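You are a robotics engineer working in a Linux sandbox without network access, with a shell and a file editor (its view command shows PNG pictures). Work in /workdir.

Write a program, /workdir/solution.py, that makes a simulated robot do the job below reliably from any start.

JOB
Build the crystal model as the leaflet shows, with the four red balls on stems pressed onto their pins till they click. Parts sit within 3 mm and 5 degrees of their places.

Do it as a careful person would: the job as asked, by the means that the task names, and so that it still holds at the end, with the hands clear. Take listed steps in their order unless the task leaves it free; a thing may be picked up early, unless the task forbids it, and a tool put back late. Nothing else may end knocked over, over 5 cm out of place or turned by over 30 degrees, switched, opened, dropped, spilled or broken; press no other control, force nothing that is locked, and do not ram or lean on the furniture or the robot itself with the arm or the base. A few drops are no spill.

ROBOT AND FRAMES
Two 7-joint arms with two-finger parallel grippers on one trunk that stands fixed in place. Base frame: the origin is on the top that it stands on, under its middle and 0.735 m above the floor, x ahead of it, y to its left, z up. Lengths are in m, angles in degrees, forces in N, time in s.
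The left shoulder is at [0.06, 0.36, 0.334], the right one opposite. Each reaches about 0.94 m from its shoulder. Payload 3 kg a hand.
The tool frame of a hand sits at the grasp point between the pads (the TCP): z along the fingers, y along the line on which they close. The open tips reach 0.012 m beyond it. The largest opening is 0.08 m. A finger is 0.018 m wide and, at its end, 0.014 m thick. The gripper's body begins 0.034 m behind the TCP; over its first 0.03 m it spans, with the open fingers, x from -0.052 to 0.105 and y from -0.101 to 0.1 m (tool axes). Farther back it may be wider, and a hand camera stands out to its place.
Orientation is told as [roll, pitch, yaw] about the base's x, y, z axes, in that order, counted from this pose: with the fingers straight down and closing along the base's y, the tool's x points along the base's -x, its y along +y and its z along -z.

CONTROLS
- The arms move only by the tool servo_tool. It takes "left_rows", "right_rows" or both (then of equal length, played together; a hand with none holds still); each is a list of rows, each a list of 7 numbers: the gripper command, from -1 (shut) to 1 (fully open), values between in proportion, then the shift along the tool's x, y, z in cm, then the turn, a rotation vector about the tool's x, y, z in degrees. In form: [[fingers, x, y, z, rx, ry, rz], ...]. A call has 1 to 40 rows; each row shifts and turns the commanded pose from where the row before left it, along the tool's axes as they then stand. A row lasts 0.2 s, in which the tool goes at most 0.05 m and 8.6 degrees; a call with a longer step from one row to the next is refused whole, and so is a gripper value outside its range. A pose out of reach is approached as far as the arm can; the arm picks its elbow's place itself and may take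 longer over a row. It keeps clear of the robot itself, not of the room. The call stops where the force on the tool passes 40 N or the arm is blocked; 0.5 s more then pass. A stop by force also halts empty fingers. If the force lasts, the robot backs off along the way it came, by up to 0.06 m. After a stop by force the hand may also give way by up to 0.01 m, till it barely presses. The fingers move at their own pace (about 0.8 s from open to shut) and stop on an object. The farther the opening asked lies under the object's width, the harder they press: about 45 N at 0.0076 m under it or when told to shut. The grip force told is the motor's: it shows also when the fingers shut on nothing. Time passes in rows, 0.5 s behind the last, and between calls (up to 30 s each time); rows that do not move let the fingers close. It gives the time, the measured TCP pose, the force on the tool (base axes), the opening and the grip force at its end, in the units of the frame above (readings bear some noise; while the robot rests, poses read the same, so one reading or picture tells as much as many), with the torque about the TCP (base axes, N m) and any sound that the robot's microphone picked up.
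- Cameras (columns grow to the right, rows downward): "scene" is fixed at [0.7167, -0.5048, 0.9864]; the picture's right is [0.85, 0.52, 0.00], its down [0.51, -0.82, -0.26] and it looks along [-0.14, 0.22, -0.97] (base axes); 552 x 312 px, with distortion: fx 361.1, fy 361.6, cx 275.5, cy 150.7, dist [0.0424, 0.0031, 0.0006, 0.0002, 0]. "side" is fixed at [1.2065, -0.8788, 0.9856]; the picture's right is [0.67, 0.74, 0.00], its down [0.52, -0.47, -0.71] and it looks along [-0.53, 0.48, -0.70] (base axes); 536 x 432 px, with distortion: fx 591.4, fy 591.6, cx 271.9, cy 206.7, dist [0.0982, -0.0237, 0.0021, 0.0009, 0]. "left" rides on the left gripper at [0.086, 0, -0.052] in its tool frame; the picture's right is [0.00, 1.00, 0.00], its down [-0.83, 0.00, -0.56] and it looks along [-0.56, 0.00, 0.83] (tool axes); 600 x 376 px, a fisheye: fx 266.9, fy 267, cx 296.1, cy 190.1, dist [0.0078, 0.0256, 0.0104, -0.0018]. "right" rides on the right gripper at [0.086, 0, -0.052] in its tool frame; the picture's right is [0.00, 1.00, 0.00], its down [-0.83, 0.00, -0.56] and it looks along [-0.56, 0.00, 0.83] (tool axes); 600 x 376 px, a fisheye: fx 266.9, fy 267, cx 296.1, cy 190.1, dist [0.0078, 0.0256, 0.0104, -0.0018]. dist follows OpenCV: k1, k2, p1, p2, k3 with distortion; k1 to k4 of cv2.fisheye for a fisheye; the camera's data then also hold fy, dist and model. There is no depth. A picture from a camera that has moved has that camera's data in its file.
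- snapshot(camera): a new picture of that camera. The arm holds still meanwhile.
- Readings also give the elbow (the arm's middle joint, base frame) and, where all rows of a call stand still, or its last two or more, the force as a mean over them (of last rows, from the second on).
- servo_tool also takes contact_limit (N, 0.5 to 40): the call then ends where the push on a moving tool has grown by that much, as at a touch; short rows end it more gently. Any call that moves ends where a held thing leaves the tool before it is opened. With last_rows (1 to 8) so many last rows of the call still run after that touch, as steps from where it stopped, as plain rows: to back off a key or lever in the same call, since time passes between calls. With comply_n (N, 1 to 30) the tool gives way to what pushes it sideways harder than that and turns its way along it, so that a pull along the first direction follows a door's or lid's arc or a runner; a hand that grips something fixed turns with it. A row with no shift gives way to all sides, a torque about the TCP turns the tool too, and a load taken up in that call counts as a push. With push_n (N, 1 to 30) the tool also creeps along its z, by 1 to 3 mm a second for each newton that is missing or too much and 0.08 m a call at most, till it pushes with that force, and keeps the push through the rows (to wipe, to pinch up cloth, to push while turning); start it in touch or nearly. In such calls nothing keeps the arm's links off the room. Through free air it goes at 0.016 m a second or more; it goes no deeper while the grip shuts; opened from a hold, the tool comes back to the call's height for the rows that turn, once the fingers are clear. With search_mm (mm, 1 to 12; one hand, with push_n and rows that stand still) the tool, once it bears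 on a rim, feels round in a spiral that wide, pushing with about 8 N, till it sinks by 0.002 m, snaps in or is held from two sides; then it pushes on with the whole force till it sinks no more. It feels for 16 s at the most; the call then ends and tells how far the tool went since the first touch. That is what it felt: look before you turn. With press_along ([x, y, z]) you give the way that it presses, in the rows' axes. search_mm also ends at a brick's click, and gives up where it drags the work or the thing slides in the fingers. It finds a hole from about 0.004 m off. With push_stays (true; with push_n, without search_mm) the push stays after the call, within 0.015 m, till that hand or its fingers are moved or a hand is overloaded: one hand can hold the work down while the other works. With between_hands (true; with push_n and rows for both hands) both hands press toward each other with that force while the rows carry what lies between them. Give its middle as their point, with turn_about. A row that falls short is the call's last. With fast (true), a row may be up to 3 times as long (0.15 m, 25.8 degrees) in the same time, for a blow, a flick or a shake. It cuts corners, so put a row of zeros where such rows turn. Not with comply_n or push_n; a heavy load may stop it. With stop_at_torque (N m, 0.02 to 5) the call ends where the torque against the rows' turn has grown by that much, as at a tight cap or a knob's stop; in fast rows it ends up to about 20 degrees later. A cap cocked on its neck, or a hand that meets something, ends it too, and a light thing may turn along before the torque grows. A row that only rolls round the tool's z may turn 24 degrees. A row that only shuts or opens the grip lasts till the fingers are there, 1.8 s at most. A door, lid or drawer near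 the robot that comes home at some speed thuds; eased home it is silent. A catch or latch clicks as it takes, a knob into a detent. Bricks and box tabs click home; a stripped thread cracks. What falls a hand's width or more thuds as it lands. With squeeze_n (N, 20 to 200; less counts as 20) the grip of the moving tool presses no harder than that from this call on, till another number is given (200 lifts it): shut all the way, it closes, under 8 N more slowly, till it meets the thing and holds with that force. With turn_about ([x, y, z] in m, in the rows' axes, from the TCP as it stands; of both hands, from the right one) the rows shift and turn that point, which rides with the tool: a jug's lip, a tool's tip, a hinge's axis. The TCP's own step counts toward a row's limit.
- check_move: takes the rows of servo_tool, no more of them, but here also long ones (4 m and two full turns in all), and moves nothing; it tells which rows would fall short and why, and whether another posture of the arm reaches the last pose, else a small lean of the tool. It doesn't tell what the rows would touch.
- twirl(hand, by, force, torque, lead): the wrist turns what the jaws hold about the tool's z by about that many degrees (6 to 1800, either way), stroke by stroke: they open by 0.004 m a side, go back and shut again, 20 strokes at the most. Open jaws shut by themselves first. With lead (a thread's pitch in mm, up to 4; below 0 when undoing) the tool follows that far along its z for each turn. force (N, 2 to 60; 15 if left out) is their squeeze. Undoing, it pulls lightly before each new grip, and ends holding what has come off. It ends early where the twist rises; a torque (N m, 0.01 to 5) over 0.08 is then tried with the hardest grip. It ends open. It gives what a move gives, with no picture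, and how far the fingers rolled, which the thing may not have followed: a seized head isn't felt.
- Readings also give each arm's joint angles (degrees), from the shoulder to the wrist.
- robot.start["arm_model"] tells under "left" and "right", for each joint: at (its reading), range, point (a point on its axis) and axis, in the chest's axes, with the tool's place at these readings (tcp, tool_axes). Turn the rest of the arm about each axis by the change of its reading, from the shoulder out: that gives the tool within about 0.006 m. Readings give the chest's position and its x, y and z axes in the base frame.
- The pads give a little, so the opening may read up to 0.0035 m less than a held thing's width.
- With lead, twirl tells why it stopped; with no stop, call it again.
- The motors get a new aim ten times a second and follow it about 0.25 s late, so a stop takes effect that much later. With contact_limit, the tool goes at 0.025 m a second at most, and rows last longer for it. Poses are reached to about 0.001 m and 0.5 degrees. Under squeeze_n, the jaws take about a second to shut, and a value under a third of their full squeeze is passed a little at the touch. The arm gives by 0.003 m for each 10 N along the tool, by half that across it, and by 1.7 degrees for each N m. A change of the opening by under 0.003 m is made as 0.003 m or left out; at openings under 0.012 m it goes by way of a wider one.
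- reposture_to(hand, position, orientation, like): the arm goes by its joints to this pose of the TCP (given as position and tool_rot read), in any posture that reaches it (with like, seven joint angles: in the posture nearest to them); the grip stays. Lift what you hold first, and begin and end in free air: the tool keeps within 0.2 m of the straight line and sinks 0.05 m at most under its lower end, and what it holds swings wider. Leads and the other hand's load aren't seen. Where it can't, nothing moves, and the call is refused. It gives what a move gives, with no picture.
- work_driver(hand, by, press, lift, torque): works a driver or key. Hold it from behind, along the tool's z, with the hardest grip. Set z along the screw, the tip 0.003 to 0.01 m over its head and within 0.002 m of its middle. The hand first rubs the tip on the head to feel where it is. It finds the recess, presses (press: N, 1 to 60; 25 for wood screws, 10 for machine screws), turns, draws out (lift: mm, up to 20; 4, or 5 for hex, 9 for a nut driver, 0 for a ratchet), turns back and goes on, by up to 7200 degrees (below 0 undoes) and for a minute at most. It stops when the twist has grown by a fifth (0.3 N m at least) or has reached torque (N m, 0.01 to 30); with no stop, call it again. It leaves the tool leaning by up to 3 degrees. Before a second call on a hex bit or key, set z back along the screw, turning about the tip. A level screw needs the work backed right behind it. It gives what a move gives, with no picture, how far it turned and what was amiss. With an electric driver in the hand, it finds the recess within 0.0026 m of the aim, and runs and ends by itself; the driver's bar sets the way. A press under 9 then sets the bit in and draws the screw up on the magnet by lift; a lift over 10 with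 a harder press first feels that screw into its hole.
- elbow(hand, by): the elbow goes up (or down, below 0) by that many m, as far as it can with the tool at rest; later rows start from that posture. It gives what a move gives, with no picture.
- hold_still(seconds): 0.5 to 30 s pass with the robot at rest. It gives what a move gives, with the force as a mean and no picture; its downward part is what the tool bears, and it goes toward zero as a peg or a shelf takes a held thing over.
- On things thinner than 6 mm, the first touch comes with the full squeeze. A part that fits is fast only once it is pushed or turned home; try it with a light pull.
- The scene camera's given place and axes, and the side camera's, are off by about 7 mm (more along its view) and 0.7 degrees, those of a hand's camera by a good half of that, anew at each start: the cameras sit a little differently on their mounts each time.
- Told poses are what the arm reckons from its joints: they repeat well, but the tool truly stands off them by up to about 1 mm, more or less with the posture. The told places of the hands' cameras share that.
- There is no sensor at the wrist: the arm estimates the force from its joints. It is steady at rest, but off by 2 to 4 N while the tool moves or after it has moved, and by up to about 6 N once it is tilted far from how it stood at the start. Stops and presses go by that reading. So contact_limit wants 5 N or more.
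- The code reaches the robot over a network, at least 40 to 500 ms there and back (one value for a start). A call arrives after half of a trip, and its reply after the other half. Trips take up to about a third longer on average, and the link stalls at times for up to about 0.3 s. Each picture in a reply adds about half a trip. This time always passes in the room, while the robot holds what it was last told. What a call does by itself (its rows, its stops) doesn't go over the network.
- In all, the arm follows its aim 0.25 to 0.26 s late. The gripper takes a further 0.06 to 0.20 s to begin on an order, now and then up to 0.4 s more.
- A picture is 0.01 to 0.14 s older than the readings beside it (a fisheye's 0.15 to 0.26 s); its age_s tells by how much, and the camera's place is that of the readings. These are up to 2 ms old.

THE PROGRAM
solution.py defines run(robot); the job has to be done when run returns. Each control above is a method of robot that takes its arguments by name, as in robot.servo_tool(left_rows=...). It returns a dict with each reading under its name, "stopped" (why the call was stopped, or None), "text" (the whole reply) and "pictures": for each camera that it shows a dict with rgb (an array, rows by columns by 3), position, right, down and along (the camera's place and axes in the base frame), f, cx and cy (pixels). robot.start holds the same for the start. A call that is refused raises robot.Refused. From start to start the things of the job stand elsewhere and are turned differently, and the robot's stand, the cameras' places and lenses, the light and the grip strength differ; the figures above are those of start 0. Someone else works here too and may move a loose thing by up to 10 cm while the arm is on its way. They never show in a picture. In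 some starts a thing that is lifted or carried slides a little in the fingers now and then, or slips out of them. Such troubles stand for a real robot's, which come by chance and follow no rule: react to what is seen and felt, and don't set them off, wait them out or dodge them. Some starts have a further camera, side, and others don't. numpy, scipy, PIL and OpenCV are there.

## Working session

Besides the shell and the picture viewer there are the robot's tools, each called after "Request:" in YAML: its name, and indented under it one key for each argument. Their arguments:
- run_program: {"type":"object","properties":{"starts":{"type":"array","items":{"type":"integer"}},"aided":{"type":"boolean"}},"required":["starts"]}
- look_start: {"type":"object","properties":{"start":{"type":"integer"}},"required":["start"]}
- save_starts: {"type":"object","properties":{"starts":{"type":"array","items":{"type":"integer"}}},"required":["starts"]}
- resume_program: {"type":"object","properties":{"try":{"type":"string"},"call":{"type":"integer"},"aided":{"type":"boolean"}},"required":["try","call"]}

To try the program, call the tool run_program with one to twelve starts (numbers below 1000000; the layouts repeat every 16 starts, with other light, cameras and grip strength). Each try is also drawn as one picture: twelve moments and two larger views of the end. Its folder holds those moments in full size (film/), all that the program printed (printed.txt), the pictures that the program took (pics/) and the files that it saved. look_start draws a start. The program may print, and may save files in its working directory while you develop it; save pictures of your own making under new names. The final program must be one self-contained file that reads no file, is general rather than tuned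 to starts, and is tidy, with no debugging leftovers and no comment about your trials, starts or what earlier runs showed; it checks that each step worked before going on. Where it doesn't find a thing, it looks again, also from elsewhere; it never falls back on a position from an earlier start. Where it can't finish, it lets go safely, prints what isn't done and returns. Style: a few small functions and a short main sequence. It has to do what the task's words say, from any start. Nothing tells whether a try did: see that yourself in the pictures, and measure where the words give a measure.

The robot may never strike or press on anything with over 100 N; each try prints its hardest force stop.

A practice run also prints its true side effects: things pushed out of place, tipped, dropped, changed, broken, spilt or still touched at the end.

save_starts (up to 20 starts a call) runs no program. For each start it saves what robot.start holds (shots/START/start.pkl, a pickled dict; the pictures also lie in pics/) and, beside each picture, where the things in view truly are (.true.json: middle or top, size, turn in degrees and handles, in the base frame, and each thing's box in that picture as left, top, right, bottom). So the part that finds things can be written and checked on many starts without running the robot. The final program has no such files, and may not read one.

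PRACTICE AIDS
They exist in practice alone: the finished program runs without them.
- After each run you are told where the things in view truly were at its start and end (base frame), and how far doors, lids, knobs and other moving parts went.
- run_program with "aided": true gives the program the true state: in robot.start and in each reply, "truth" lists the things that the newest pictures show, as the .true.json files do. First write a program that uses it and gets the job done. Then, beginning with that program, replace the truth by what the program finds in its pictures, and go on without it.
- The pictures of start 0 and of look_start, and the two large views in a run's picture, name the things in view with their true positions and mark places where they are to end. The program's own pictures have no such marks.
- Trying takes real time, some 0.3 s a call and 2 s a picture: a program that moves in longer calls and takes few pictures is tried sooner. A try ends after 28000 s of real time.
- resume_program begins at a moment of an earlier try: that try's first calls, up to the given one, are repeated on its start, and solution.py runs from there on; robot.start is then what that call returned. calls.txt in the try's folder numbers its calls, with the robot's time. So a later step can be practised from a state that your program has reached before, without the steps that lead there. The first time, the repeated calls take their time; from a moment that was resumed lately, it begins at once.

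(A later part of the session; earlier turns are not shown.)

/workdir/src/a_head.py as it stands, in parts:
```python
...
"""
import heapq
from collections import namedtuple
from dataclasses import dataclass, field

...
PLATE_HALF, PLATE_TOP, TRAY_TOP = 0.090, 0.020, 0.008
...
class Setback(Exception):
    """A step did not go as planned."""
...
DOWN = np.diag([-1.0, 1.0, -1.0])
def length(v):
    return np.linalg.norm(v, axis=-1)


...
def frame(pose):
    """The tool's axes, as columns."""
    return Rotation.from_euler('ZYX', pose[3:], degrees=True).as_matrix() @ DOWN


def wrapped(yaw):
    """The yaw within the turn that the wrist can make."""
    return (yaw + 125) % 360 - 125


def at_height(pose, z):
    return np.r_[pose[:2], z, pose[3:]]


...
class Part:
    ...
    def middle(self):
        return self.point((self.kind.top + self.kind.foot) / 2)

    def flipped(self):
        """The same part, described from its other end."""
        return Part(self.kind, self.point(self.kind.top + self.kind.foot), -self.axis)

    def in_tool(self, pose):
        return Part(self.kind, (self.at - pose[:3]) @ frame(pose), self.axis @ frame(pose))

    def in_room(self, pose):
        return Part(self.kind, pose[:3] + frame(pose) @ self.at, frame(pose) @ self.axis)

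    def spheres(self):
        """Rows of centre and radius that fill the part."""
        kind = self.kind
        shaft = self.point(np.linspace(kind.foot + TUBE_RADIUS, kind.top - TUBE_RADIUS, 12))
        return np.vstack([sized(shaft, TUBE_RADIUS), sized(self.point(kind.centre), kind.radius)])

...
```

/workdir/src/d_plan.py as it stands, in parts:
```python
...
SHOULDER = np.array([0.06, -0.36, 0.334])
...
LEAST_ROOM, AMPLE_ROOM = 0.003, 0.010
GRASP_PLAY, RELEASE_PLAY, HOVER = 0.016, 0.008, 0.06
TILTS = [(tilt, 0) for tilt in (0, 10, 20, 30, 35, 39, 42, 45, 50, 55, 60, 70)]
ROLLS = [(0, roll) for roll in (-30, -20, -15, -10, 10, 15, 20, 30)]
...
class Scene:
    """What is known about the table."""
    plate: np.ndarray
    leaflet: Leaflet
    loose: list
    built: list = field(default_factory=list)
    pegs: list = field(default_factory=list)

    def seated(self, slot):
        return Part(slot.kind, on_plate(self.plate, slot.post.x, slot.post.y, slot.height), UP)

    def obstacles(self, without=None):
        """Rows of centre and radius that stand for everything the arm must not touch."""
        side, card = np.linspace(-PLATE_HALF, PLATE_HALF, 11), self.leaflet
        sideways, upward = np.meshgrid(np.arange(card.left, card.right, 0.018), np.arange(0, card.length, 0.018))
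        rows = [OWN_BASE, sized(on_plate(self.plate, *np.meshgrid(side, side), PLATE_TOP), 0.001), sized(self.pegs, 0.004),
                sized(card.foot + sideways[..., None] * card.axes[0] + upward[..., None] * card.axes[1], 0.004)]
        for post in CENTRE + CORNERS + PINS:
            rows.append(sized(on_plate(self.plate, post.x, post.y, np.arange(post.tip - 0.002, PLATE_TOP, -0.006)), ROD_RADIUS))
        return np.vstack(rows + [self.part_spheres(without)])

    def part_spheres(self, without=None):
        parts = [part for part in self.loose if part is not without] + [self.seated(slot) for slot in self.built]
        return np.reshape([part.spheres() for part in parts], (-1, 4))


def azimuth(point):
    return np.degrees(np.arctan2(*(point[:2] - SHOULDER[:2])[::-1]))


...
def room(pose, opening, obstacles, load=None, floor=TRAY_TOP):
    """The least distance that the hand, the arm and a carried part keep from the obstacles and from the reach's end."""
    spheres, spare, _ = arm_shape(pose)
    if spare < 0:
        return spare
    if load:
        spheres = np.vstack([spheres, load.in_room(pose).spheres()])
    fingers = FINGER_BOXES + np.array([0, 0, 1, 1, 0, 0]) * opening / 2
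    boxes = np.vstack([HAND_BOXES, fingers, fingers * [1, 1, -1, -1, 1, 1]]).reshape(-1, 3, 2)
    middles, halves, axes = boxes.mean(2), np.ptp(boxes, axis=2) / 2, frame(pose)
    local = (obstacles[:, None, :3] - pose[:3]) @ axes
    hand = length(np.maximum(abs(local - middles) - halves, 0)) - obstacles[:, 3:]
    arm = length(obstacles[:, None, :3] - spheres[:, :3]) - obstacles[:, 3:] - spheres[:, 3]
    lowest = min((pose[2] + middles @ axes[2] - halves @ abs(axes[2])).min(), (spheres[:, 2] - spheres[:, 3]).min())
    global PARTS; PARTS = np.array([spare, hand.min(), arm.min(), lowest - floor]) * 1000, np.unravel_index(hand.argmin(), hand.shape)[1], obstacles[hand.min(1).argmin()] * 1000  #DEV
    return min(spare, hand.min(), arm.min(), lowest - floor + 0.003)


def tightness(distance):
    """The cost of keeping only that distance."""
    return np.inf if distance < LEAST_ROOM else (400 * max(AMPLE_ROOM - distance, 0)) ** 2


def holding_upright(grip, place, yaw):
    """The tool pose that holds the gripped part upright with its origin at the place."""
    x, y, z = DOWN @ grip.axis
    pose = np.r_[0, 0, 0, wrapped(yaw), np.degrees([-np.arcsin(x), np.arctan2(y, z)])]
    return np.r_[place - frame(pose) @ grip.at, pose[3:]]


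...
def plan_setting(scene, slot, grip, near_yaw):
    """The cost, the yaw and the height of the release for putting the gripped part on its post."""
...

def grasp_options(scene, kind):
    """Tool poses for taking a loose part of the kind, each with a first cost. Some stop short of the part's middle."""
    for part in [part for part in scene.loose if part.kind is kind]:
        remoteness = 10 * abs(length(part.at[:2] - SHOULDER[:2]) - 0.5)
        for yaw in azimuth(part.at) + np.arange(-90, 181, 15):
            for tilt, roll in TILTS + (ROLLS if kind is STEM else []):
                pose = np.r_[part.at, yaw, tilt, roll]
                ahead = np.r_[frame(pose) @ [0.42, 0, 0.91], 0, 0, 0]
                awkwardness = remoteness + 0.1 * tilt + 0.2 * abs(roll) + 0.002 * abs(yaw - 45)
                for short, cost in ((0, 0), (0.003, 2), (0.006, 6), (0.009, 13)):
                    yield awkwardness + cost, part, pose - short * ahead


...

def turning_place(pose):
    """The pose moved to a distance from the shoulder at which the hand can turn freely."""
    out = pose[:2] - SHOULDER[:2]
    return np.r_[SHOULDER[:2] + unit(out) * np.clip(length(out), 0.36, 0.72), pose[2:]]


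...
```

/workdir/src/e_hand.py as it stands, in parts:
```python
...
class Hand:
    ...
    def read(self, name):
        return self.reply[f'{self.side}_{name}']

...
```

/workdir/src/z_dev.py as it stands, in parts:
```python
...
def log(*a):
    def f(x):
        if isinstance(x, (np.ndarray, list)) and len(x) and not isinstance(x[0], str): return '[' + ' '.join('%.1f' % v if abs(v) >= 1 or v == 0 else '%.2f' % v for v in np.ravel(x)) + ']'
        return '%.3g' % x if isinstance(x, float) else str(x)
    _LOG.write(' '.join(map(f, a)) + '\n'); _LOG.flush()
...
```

View /workdir/tmp/m.png

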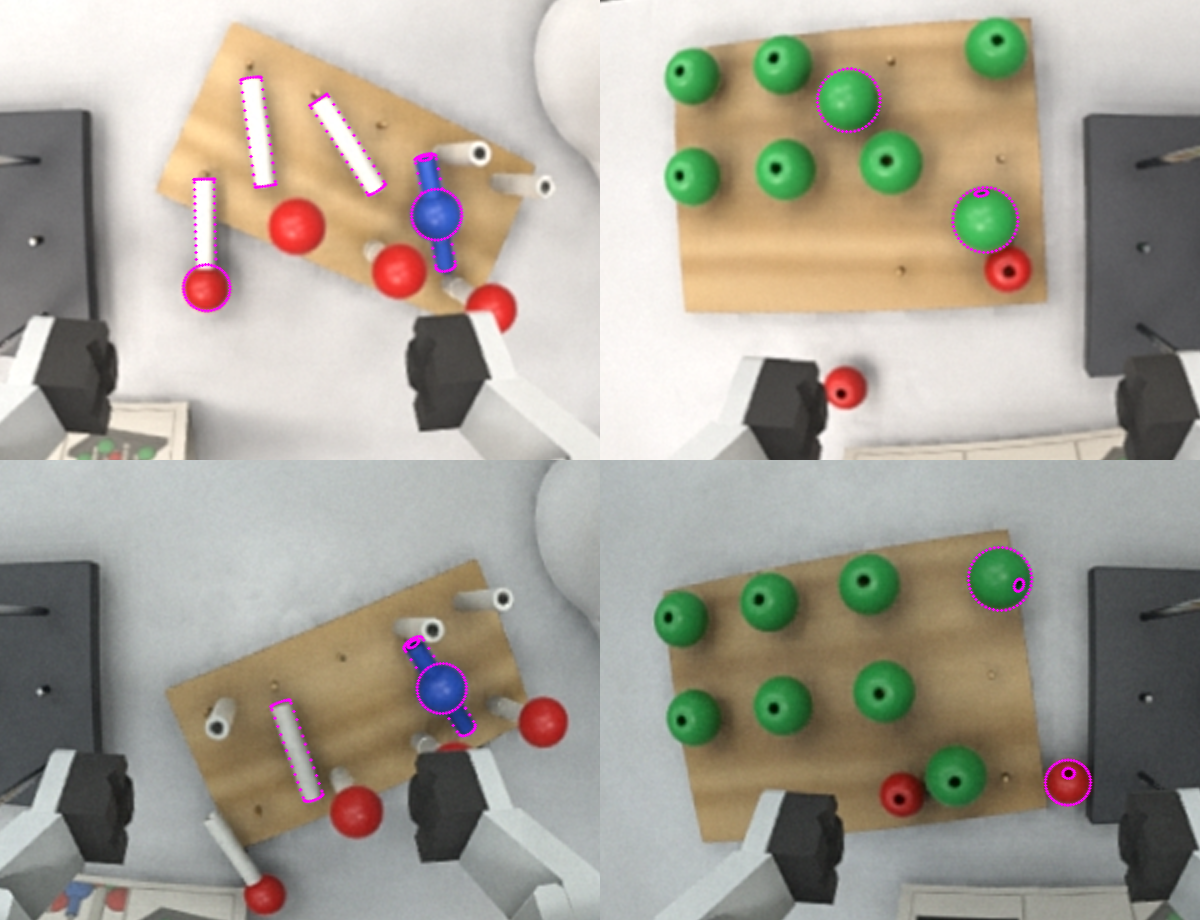

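```bash
cd /workdir; python3 - <<'E'
p='src/d_plan.py'; s=open(p).read()
s=s.replace("TILTS = [(tilt, 0) for tilt in (0, 10, 20, 30, 35, 39, 42, 45, 50, 55, 60, 70)]","TILTS = [(tilt, 0) for tilt in (0, 10, 20, 30, 35, 39, 42, 45, 50, 55, 60, 65, 70, 80, 90, 100, 110)]")
s=s.replace('''    built: list = field(default_factory=list)
    pegs: list = field(default_factory=list)
''','''    pegs: np.ndarray
    built: list = field(default_factory=list)
    failed_grasps: list = field(default_factory=list)
''')
s=s.replace('''        parts = [part for part in self.loose if part is not without] + [self.seated(slot) for slot in self.built]
        return np.reshape([part.spheres() for part in parts], (-1, 4))
''','''        parts = self.loose_but(without) + [self.seated(slot) for slot in self.built]
        return np.reshape([part.spheres() for part in parts], (-1, 4))

    def loose_but(self, part):
        return [other for other in self.loose if not part or length(other.middle() - part.middle()) > 0.008]
''')
a=s.index("def grasp_options"); b=s.index("def turning_place")
s=s[:a]+'''def grasp_options(part):
    """Tool poses for taking the part, each with a first cost. Some stop short of the part's origin."""
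    outward, standing = azimuth(part.at), part.axis[2] == 1
    heading = outward if standing else np.degrees(np.arctan2(part.axis[1], part.axis[0]))
    leaning = Rotation.from_euler('ZY', [heading, np.degrees(np.arccos(part.axis[2]))], degrees=True)
    grips = np.array([(yaw, *lean) for yaw in range(0, 360, 15) for lean in TILTS + (ROLLS if part.kind is STEM else [])])
    turns = leaning * Rotation.from_euler('ZYX', grips, degrees=True)
    for (_, *lean), (yaw, tilt, roll) in zip(grips, turns.as_euler('ZYX', degrees=True)):
        pose = np.r_[part.at, wrapped(yaw), tilt, roll]
        if -91 < pose[3] - outward < 186 and -31 < tilt < 71 and abs(roll) < 35:
            ahead = frame(pose) @ [0.42 if standing else 0, 0, 0.91]
            remoteness = 10 * abs(length(part.at[:2] - SHOULDER[:2]) - 0.5)
            awkwardness = np.abs([*lean, tilt, roll]) @ [0.05, 0.1, 0.05, 0.1] + 0.002 * abs(pose[3] - 45)
            for short, cost in ((0, 0), (0.003, 2), (0.006, 6), (0.009, 13)):
                yield remoteness + awkwardness + cost, pose - np.r_[short * ahead, 0, 0, 0]


def grasp_room(pose, part, obstacles):
    """The room that the open hand has on its way down to the pose."""
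    opening, floor = part.kind.width + GRASP_PLAY, TRAY_TOP * ((part.spheres() @ [0, 0, 1, -1]).min() > TRAY_TOP / 2 - 0.003)
    least = 1
    for lift in (0, 0.015, 0.035, HOVER, 0.1, 0.15):
        if least >= LEAST_ROOM:
            least = min(least, room(at_height(pose, pose[2] + lift), opening, obstacles, floor=floor))
    return least


def plan_grasps(scene, slot):
    """Yields a loose part for the slot and the pose to take it in, the best first. Grips that don't suit the slot come last."""
    parts = [part for part in scene.loose if part.kind is slot.kind]
    parts += [part.flipped() for part in parts if part.axis[2] < 0.9 and part.kind is not STEM]
    options = [(cost, part, pose) for part in parts for cost, pose in grasp_options(part)]
    queue = sorted((cost, order, False) for order, (cost, _, _) in enumerate(options))
    obstacles, settings = {part: scene.obstacles(part) for part in parts}, {}
    while queue:
        cost, order, checked = heapq.heappop(queue)
        _, part, pose = options[order]
        if checked:
            log('  plan', slot.kind.name, part.at * 1000, pose[3:], 'short', length(part.at - pose[:3]) * 1000, 'cost', cost, 'room', 1000 * grasp_room(pose, part, obstacles[part]), part.axis if part.axis[2] < 1 else '')  #DEV
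            yield part, pose
            continue
        cost += tightness(grasp_room(pose, part, obstacles[part]))
        if np.isfinite(cost):
            grip = part.in_tool(pose)
            key = tuple(np.round(np.r_[grip.at * 10, grip.axis], 2))
            if key not in settings:
                settings[key] = min(plan_setting(scene, slot, grip, 45)[0], 40)
            failures = sum(length(pose[:3] - other[:3]) < 0.002 and length(pose[3:] - other[3:]) < 20 for other in scene.failed_grasps)
            heapq.heappush(queue, (cost + settings[key] + 8 * failures, order, True))


def plan_parking(scene, grip):
    """A pose that stands the gripped part between two pegs. A ball may be left leaning where there is no room for more."""
    obstacles, options = scene.obstacles(), []
    spots = [(a + b)[:2] / 2 for a, b in itertools.combinations(scene.pegs, 2) if 0.06 < length(a - b) < 0.11]
    for spot in spots:
        if (length(obstacles[:, :2] - spot) - obstacles[:, 3]).min() > max(grip.kind.radius, TUBE_RADIUS) + 0.004:
            place = np.r_[spot, TRAY_TOP - grip.kind.foot]
            for yaw, share in itertools.product(azimuth(place) + np.arange(-90, 181, 30), np.arange(1, 0.2, -0.08)):
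                upright = holding_upright(grip, place, yaw)
                pose = upright * [1, 1, 1, 1, share, share]
                if share == 1 or grip.kind in (GREEN, RED):
                    cost = 0.3 * length(pose - upright) + 30 * abs(length(spot - SHOULDER[:2]) - 0.5) + 30 * abs(spot[1] - scene.plate[1])
                    options.append((cost, np.r_[place - frame(pose) @ grip.at, pose[3:]]))
    best = (np.inf, None)
    for cost, pose in sorted(options, key=lambda option: option[0]):
        if cost < best[0]:
            cost += tightness(grasp_room(pose, grip.in_room(pose), obstacles))
            best = (cost, pose) if cost < best[0] else best
    if best[1] is None:
        raise Setback(f'there is no room to put the {grip.kind.name} down')
    log('  ! parking', best[0], best[1][:3] * 1000, best[1][3:], grip.in_room(best[1]).axis)  #DEV
    return best[1]


'''+s[b:]
s=s.replace("    x, y, z = DOWN @ grip.axis\n    pose = np.r_[0, 0, 0, wrapped(yaw), np.degrees([-np.arcsin(x), np.arctan2(y, z)])]",
"    x, y, z = DOWN @ grip.axis\n    tilt, roll = (-np.arcsin(x), np.arctan2(y, z)) if z > 0 else (np.arcsin(x) + np.pi, np.arctan2(-y, -z))\n    pose = np.r_[0, 0, 0, wrapped(yaw), np.degrees([tilt, roll])]")
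s=s.replace("    global PARTS; PARTS =","    #DEV global PARTS; PARTS =")
open(p,'w').write(s)
p='src/a_head.py'; s=open(p).read()
s=s.replace("import heapq\n","import heapq\nimport itertools\n")
open(p,'w').write(s)
E
```

```text
(no output)
```

```bash
cd /workdir && ls -la . src dev old runs | head -120 && cat src/a_head.py
```

```text
.:
total 88
drwxr-xr-x 10 agent agent  4096 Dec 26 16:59 .
drwxr-xr-x 22 root  root   4096 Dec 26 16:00 ..
drwxr-xr-x  2 agent agent  4096 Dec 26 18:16 dev
drwxr-xr-x  4 agent agent  4096 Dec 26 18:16 old
drwxr-xr-x  2 agent agent  4096 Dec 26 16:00 pics
drwxr-xr-x 36 agent agent  4096 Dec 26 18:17 runs
drwxr-xr-x 18 agent agent  4096 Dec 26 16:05 shots
-rw-r--r--  1 agent agent 47451 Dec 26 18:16 solution.py
drwxr-xr-x  2 agent agent  4096 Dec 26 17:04 src
drwxr-xr-x  3 agent agent  4096 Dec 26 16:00 start0
drwxr-xr-x  2 agent agent  4096 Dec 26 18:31 tmp

dev:
total 104
drwxr-xr-x  2 agent agent 4096 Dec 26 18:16 .
drwxr-xr-x 10 agent agent 4096 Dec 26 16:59 ..
-rw-r--r--  1 agent agent 1237 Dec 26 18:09 anom.py
-rw-r--r--  1 agent agent  366 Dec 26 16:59 build.py
-rw-r--r--  1 agent agent 2802 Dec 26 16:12 cam0.py
-rw-r--r--  1 agent agent 2234 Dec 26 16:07 common.py
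-rw-r--r--  1 agent agent  927 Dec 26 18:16 drop_test.py
-rw-r--r--  1 agent agent 1036 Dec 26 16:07 e1.py
-rw-r--r--  1 agent agent 1896 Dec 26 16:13 e2.py
-rw-r--r--  1 agent agent 2825 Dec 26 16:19 e3.py
-rw-r--r--  1 agent agent  636 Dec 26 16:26 e4.py
-rw-r--r--  1 agent agent 4450 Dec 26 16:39 e5.py
-rw-r--r--  1 agent agent 2795 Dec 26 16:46 h5.py
-rw-r--r--  1 agent agent 1252 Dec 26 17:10 lib.py
-rw-r--r--  1 agent agent 1880 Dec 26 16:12 m1.py
-rw-r--r--  1 agent agent 1037 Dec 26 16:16 m2.py
-rw-r--r--  1 agent agent 2498 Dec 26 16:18 m3.py
-rw-r--r--  1 agent agent  850 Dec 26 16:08 mont.py
-rw-r--r--  1 agent agent 1600 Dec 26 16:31 t1.py
-rw-r--r--  1 agent agent 3156 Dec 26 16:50 t2.py
-rw-r--r--  1 agent agent 3797 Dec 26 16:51 t2b.py
-rw-r--r--  1 agent agent 1358 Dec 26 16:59 t3.py
-rw-r--r--  1 agent agent  644 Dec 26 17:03 t4.py
-rw-r--r--  1 agent agent  858 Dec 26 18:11 t5.py
-rw-r--r--  1 agent agent  949 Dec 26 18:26 t6.py

old:
total 16
drwxr-xr-x  4 agent agent 4096 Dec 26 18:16 .
drwxr-xr-x 10 agent agent 4096 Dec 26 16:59 ..
drwxr-xr-x  2 agent agent 4096 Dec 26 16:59 src0
drwxr-xr-x  2 agent agent 4096 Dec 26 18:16 src1

runs:
total 144
drwxr-xr-x 36 agent agent 4096 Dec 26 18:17 .
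drwxr-xr-x 10 agent agent 4096 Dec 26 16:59 ..
drwxr-xr-x  4 agent agent 4096 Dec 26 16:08 002_start0
drwxr-xr-x  4 agent agent 4096 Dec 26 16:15 003_start0
drwxr-xr-x  4 agent agent 4096 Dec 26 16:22 004_start0
drwxr-xr-x  4 agent agent 4096 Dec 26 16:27 005_start12
drwxr-xr-x  4 agent agent 4096 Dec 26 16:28 005_start14
drwxr-xr-x  4 agent agent 4096 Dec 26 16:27 005_start15
drwxr-xr-x  4 agent agent 4096 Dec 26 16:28 005_start2
drwxr-xr-x  4 agent agent 4096 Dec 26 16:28 005_start5
drwxr-xr-x  4 agent agent 4096 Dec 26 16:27 005_start8
drwxr-xr-x  4 agent agent 4096 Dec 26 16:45 006_start5
drwxr-xr-x  4 agent agent 4096 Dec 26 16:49 007_start5
drwxr-xr-x  4 agent agent 4096 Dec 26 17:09 008_start0
drwxr-xr-x  4 agent agent 4096 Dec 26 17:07 008_start15
drwxr-xr-x  4 agent agent 4096 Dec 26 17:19 009_start0
drwxr-xr-x  4 agent agent 4096 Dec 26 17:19 009_start15
drwxr-xr-x  4 agent agent 4096 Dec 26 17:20 009_start5
drwxr-xr-x  4 agent agent 4096 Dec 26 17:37 010_start0
drwxr-xr-x  4 agent agent 4096 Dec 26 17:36 010_start15
drwxr-xr-x  4 agent agent 4096 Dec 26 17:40 010_start5
drwxr-xr-x  4 agent agent 4096 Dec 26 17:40 010_start7
drwxr-xr-x  4 agent agent 4096 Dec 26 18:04 011_start16
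drwxr-xr-x  4 agent agent 4096 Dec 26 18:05 011_start17
drwxr-xr-x  4 agent agent 4096 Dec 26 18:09 011_start18
drwxr-xr-x  4 agent agent 4096 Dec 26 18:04 011_start19
drwxr-xr-x  4 agent agent 4096 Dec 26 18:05 011_start20
drwxr-xr-x  4 agent agent 4096 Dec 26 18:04 011_start21
drwxr-xr-x  4 agent agent 4096 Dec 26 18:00 011_start22
drwxr-xr-x  4 agent agent 4096 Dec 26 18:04 011_start23
drwxr-xr-x  4 agent agent 4096 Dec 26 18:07 011_start30
drwxr-xr-x  4 agent agent 4096 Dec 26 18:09 011_start31
drwxr-xr-x  4 agent agent 4096 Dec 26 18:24 012_start40
drwxr-xr-x  4 agent agent 4096 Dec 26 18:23 012_start41
drwxr-xr-x  4 agent agent 4096 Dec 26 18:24 012_start42
drwxr-xr-x  4 agent agent 4096 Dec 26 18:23 012_start43

src:
total 84
drwxr-xr-x  2 agent agent  4096 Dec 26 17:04 .
drwxr-xr-x 10 agent agent  4096 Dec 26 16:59 ..
-rw-r--r--  1 agent agent  5101 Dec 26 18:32 a_head.py
-rw-r--r--  1 agent agent  9664 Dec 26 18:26 b_vision.py
-rw-r--r--  1 agent agent 13957 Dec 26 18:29 c_find.py
-rw-r--r--  1 agent agent 13152 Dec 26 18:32 d_plan.py
-rw-r--r--  1 agent agent  4139 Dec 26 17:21 e_hand.py
-rw-r--r--  1 agent agent  8361 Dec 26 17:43 f_job.py
-rw-r--r--  1 agent agent  1044 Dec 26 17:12 z_dev.py
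"""Builds the crystal model of the leaflet with the right arm, guided by that hand's camera.

Lengths are in metres. A tool pose is (x, y, z, yaw, tilt, roll), with the angles in degrees.
"""
import heapq
import itertools
from collections import namedtuple
from dataclasses import dataclass, field

import cv2
import numpy as np
from scipy import ndimage
from scipy.optimize import least_squares
from scipy.spatial.transform import Rotation

# ---------------------------------------------------------------- the kit

PLATE_HALF, PLATE_TOP, TRAY_TOP = 0.090, 0.020, 0.008
ROD_RADIUS, TUBE_RADIUS, STALK_RADIUS, BORE_RADIUS = 0.003, 0.00695, 0.0066, 0.004

# A part's origin is where it is gripped. Its ball's centre, its top and its foot count from there along its axis.
Kind = namedtuple('Kind', 'name colour radius centre top foot width')
GREEN = Kind('green ball', 'green', 0.0208, 0.0, 0.019, -0.019, 0.041)
RED = Kind('red ball', 'red', 0.01585, 0.0, 0.0135, -0.0135, 0.031)
BLUE = Kind('blue ball', 'blue', 0.0171, -0.0315, 0.010, -0.073, 0.014)
STEM = Kind('red ball on a stem', 'red', 0.01585, 0.0, 0.0155, -0.074, 0.031)
TUBE = Kind('spacer tube', 'white', 0.0, 0.0, 0.014, -0.058, 0.014)

# A post is a rod or pin of the base plate: its place on the plate and the height of its tip.
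Post = namedtuple('Post', 'x y tip')
CENTRE = [Post(0.0, 0.0, 0.1645)]
CORNERS = [Post(0.055 * x, 0.055 * y, 0.170) for x, y in ((-1, 1), (1, 1), (-1, -1), (1, -1))]
PINS = [Post(0.055 * x, 0.055 * y, 0.034) for x, y in ((0, 1), (-1, 0), (1, 0), (0, -1))]

# The leaflet's steps, in order: which part goes on which post, and the height at which its origin ends.
Slot = namedtuple('Slot', 'kind post height')
STEPS = [(RED, CENTRE, 0.041), (GREEN, CORNERS, 0.041), (BLUE, CENTRE, 0.1275), (STEM, PINS, 0.096),
         (TUBE, CORNERS, 0.118), (RED, CENTRE, 0.151), (GREEN, CORNERS, 0.151)]
SLOTS = [Slot(kind, post, height) for kind, posts, height in STEPS for post in posts]


class Setback(Exception):
    """A step did not go as planned."""


# ---------------------------------------------------------------- geometry

UP = np.array([0.0, 0.0, 1.0])
DOWN = np.diag([-1.0, 1.0, -1.0])


def length(v):
    return np.linalg.norm(v, axis=-1)


def unit(v):
    return v / (length(v)[..., None] + 1e-12)


def around(axis, count):
    """Unit vectors evenly spread round the axis."""
    u = unit(np.cross(axis, [0.31, 0.87, 0.39]))
    angle = np.linspace(0, 2 * np.pi, count, endpoint=False)[:, None]
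    return np.cos(angle) * u + np.sin(angle) * np.cross(axis, u)


def all_ways(count):
    """Unit vectors evenly spread over the sphere."""
    z, angle = np.linspace(-1, 1, count), np.arange(count) * np.pi * (3 - np.sqrt(5))
    return np.c_[np.sqrt(1 - z ** 2) * np.cos(angle), np.sqrt(1 - z ** 2) * np.sin(angle), z]


def on_plate(plate, x, y, z):
    """Base-frame points for coordinates on the plate, whose pose is (x, y, angle in radians)."""
    c, s = np.cos(plate[2]), np.sin(plate[2])
    return np.stack(np.broadcast_arrays(plate[0] + c * x - s * y, plate[1] + s * x + c * y, z), -1)


def frame(pose):
    """The tool's axes, as columns."""
    return Rotation.from_euler('ZYX', pose[3:], degrees=True).as_matrix() @ DOWN


def wrapped(yaw):
    """The yaw within the turn that the wrist can make."""
    return (yaw + 125) % 360 - 125


def at_height(pose, z):
    return np.r_[pose[:2], z, pose[3:]]


def waypoints(poses, step, turn):
    """Poses along the straight pieces between the given ones, no more than a step and a turn apart."""
    way = [poses[0]]
    for goal in poses[1:]:
        change = goal - way[-1]
        count = int(max(length(change[:3]) / step, abs(change[3:]).sum() / turn)) + 1
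        way.extend(np.linspace(way[-1], goal, count + 1)[1:])
    return way


@dataclass(eq=False)
class Part:
    kind: Kind
    at: np.ndarray
    axis: np.ndarray

    def point(self, height):
        return self.at + np.multiply.outer(height, self.axis)

    def middle(self):
        return self.point((self.kind.top + self.kind.foot) / 2)

    def flipped(self):
        """The same part, described from its other end."""
        return Part(self.kind, self.point(self.kind.top + self.kind.foot), -self.axis)

    def in_tool(self, pose):
        return Part(self.kind, (self.at - pose[:3]) @ frame(pose), self.axis @ frame(pose))

    def in_room(self, pose):
        return Part(self.kind, pose[:3] + frame(pose) @ self.at, frame(pose) @ self.axis)

    def spheres(self):
        """Rows of centre and radius that fill the part."""
        kind = self.kind
        shaft = self.point(np.linspace(kind.foot + TUBE_RADIUS, kind.top - TUBE_RADIUS, 12))
        return np.vstack([sized(shaft, TUBE_RADIUS), sized(self.point(kind.centre), kind.radius)])

    def overlaps(self, other):
        mine, theirs = self.spheres(), other.spheres()
        return (length(mine[:, None, :3] - theirs[:, :3]) < 0.6 * (mine[:, 3:] + theirs[:, 3])).any()


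def sized(points, radius):
    points = np.reshape(points, (-1, 3))
    return np.c_[points, np.broadcast_to(radius, len(points))]
```

```bash
cd /workdir && cat src/b_vision.py
```

```text
# ---------------------------------------------------------------- pictures and outline fitting

# Channel mixes that are high inside a thing and low outside it. White parts have none: any edge counts.
CONTRAST = {'green': (-0.5, 1, -0.5), 'red': (1, -1.6, 0.6), 'blue': (-0.5, -0.5, 1), 'dark': (-0.3, -0.4, -0.3)}
# Channel mixes that tell a bore or a shaft from what lies beside it.
SHADES = {'dark': (-0.5, -0.5, 0), 'blue': (-0.5, -0.5, 1), 'white': (0, 0, 1)}


class View:
    """A picture of the hand's fisheye camera. The mount is the shift and turn of the camera from its told seat."""

    def __init__(self, picture, mount):
        self.picture = picture
        self.rgb = picture['rgb'].astype(np.float32)
        self.light = 255 * (self.rgb / 255) ** 1.4
        self.focal = np.array([picture['f'], picture['fy']])
        self.middle = np.array([picture['cx'], picture['cy']])
        self.told = Rotation.from_matrix(np.array([picture[k] for k in ('right', 'down', 'along')]).T).as_matrix()
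        self.seat(mount)

    def seat(self, mount):
        self.eye = self.picture['position'] + self.told @ mount[:3]
        self.axes = self.told @ Rotation.from_rotvec(mount[3:]).as_matrix()

    def stretch(self, angle):
        return np.polyval([*self.picture['dist'][::-1], 1], angle ** 2)

    def pixel(self, points):
        local = (points - self.eye) @ self.axes
        angle = np.minimum(np.arctan2(length(local[..., :2]), local[..., 2]), 1.5)[..., None]
        return self.middle + self.focal * unit(local[..., :2]) * angle * self.stretch(angle)

    def ray(self, pixels):
        flat = (pixels - self.middle) / self.focal
        angle = radius = length(flat)[..., None]
        for _ in range(8):
            angle = radius / self.stretch(angle)
        return np.concatenate([unit(flat) * np.sin(angle), np.cos(angle)], -1) @ self.axes.T

    def shows(self, pixels):
        """Whether pixels lie in the lens's circle and above the strip that the gripper's body covers."""
        rows, columns = self.rgb.shape[:2]
        inside = (pixels > 3).all(-1) & (pixels < [columns - 4, rows - 14]).all(-1)
        return inside & (length((pixels - self.middle) / self.focal) < 1.1)

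    def mask(self, colour):
        r, g, b = np.moveaxis(cv2.GaussianBlur(self.rgb, (0, 0), 0.6), -1, 0)
        return {'green': (g > 1.3 * r + 4) & (g > 1.15 * b + 4),
                'red': (r > 1.6 * g + 8) & (r > 1.5 * b) & (g < 1.5 * b + 12),
                'blue': (b > 1.3 * g + 6) & (b > 1.5 * r)}[colour]


def sample(image, pixels):
    if image.ndim == 3:
        return np.stack([sample(image[..., k], pixels) for k in range(3)], -1)
    return ndimage.map_coordinates(image, [pixels[..., 1], pixels[..., 0]], order=1, mode='nearest')


# An outline is a list of pieces: points, outward normals, which of the points can be seen, and the colour inside.

def ball_outline(kind, centre, eye):
    sight = unit(centre - eye)
    normals = around(sight, 48)
    sine = min(kind.radius / length(centre - eye), 0.9)
    return centre + kind.radius * (normals * np.sqrt(1 - sine ** 2) - sight * sine), normals, np.ones(48, bool), kind.colour


def shaft_outline(spine, radius, eye, colour='white'):
    side = unit(np.cross(spine[1] - spine[0], spine[0] - eye))
    normals = np.repeat([side, -side], len(spine), axis=0)
    return np.vstack([spine, spine]) + radius * normals, normals, np.ones(len(normals), bool), colour


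def end_outline(part, height, eye):
    """The half of a shaft's rim that stands against the background."""
    normals = around(part.axis, 24)
    points = part.point(height) + TUBE_RADIUS * normals
    facing = np.sign(height) * (eye - points) @ part.axis > 0
    near = (unit(eye - points) * normals).sum(1) > 0
    return points, normals, facing != near, 'blue' if part.kind is BLUE else 'white'


def bore_outline(part, height, eye):
    normals = around(part.axis, 16)
    points = part.point(height) + BORE_RADIUS * normals
    return points, normals, np.sign(height) * unit(eye - points) @ part.axis > 0.3, 'dark'


def part_outline(part, eye):
    kind, centre = part.kind, part.point(part.kind.centre)
    if kind is STEM:
        stalk = part.point(np.linspace(kind.foot + 0.002, -0.02, 12))
        pieces = [shaft_outline(stalk, STALK_RADIUS, eye), end_outline(part, kind.foot, eye)]
    else:
        pieces = [bore_outline(part, kind.top, eye), bore_outline(part, kind.foot, eye)]
    if kind in (TUBE, BLUE):
        shaft = part.point(np.linspace(kind.foot + 0.002, kind.top - 0.002, 12))
        pieces += [shaft_outline(shaft, TUBE_RADIUS, eye, kind.colour),
                   end_outline(part, kind.top, eye), end_outline(part, kind.foot, eye)]
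    if kind is TUBE:
        return pieces
    for points, _, seen, colour in pieces:
        sight = unit(points - eye)
        behind = (((points - centre) * sight).sum(1) > 0) | (colour == kind.colour)
        seen &= ~(behind & (length(np.cross(centre - eye, sight)) < kind.radius))
    return pieces + [ball_outline(kind, centre, eye)]


def plate_outline(plate, eye):
    """The plate's upper edges, where they stand against the table, and its rods."""
    pieces = []
    run = np.linspace(-0.92, 0.92, 32) * PLATE_HALF
    for x, y in ((1, 0), (0, 1), (-1, 0), (0, -1)):
        normal = on_plate((0, 0, plate[2]), x, y, 0.0)
        seen = (eye[:2] - plate[:2]) @ normal[:2] < PLATE_HALF
        points = on_plate(plate, x * PLATE_HALF + y * run, y * PLATE_HALF + x * run, PLATE_TOP)
        pieces.append((points, np.tile(normal, (32, 1)), np.full(32, seen), 'dark'))
    for post in CENTRE + CORNERS:
        pieces.append(shaft_outline(on_plate(plate, post.x, post.y, np.linspace(0.05, post.tip - 0.003, 14)), ROD_RADIUS, eye))
    return pieces


def unhidden(outline, eye, spheres):
    """The outline less the points that lie in or behind the spheres."""
    for points, _, seen, _ in outline:
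        sights, towards = unit(points - eye), spheres[:, :3] - eye
        nearest = np.clip(sights @ towards.T, 0, length(points - eye)[:, None])
        seen &= (length(towards - nearest[..., None] * sights[:, None]) > spheres[:, 3] + 0.001).all(1)
    return outline


def edge_profiles(view, piece, reach):
    """Edge strength along the picture normals of an outline piece, out to `reach` pixels either way."""
    points, normals, seen, colour = piece
    pixels = view.pixel(points)
    ways = unit(view.pixel(points + 1e-4 * normals) - pixels)
    steps = np.arange(-reach - 1.25, reach + 1.3, 0.5)
    colours = sample(view.light, pixels[:, None] + ways[:, None] * steps[:, None])
    change = colours[:, :-3] - colours[:, 3:]
    strength = change @ CONTRAST[colour] if colour in CONTRAST and reach > 2 else length(change) * 0.6
    return pixels, ways, seen & view.shows(pixels), strength / (colours.mean((1, 2))[:, None] + 45)


def find_edges(view, outline, reach):
    """For each outline point: the nearest strong edge, its normal, whether there is one, and whether it is in view."""
    found = []
    for piece in outline:
        pixels, ways, seen, strength = edge_profiles(view, piece, reach)
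        offsets = (np.arange(strength.shape[1]) - (strength.shape[1] - 1) / 2) * 0.5
        best = (strength * (1 - 0.4 * (offsets / reach) ** 2))[:, 1:-1].argmax(1) + 1
        left, peak, right = (strength[np.arange(len(best)), best + k] for k in (-1, 0, 1))
        shift = offsets[best] + 0.25 * np.clip((right - left) / np.maximum(2 * peak - left - right, 1e-6), -2, 2)
        sharp = (peak > 0.045) & (peak > 0.97 * np.maximum(left, right))
        found.append((pixels + ways * shift[:, None], ways, seen & sharp, seen))
    return [np.concatenate(column) for column in zip(*found)]


def edge_errors(view, outline, edges):
    targets, ways, found, _ = edges
    return ((view.pixel(np.concatenate([piece[0] for piece in outline])) - targets) * ways).sum(1)[found]


def fit_outline(outline_of, start, spread, views, reaches, cover=np.zeros((0, 4))):
    """Moves the parameters until the outline lies on the pictures' edges. Gives them and the share that does."""
    values = np.array(start, float)
    for reach in reaches:
        edges = [find_edges(view, unhidden(outline_of(values, view.eye), view.eye, cover), reach) for view in views]

        def errors(x):
            return [edge_errors(view, outline_of(x, view.eye), e) for view, e in zip(views, edges)]

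        def costs(x):
            pixels = np.concatenate(errors(x))
            return np.r_[pixels / (1 + (4 * pixels / reach) ** 2) ** 0.45, (x - start) / spread]

        values = least_squares(costs, values, x_scale=spread, max_nfev=12).x
    close = sum((abs(error) < 1).sum() for error in errors(values))
    return values, close / max(sum(e[3].sum() for e in edges), 24)


def fit_part(part, views, shift, lean, reaches, axes=np.eye(3), **options):
    """The part where the pictures show it. Shift (along the axes) and lean tell how far it may be from the guess."""
    u, v = around(part.axis, 4)[:2]

    def posed(x):
        return Part(part.kind, part.at + axes @ x[:3], unit(part.axis + x[3] * u + x[4] * v))

    spread = np.r_[np.broadcast_to(shift, 3), lean, lean]
    values, share = fit_outline(lambda x, eye: part_outline(posed(x), eye), np.zeros(5), spread, views, reaches, **options)
    return posed(values), share


def fit_ball(kind, centre, views, reaches):
    return fit_outline(lambda x, eye: [ball_outline(kind, x, eye)], centre, np.full(3, 0.03), views, reaches)


def fit_plate(plate, views, reaches, **options):
    return fit_outline(plate_outline, plate, np.array([0.002, 0.002, 0.01]), views, reaches, **options)
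```

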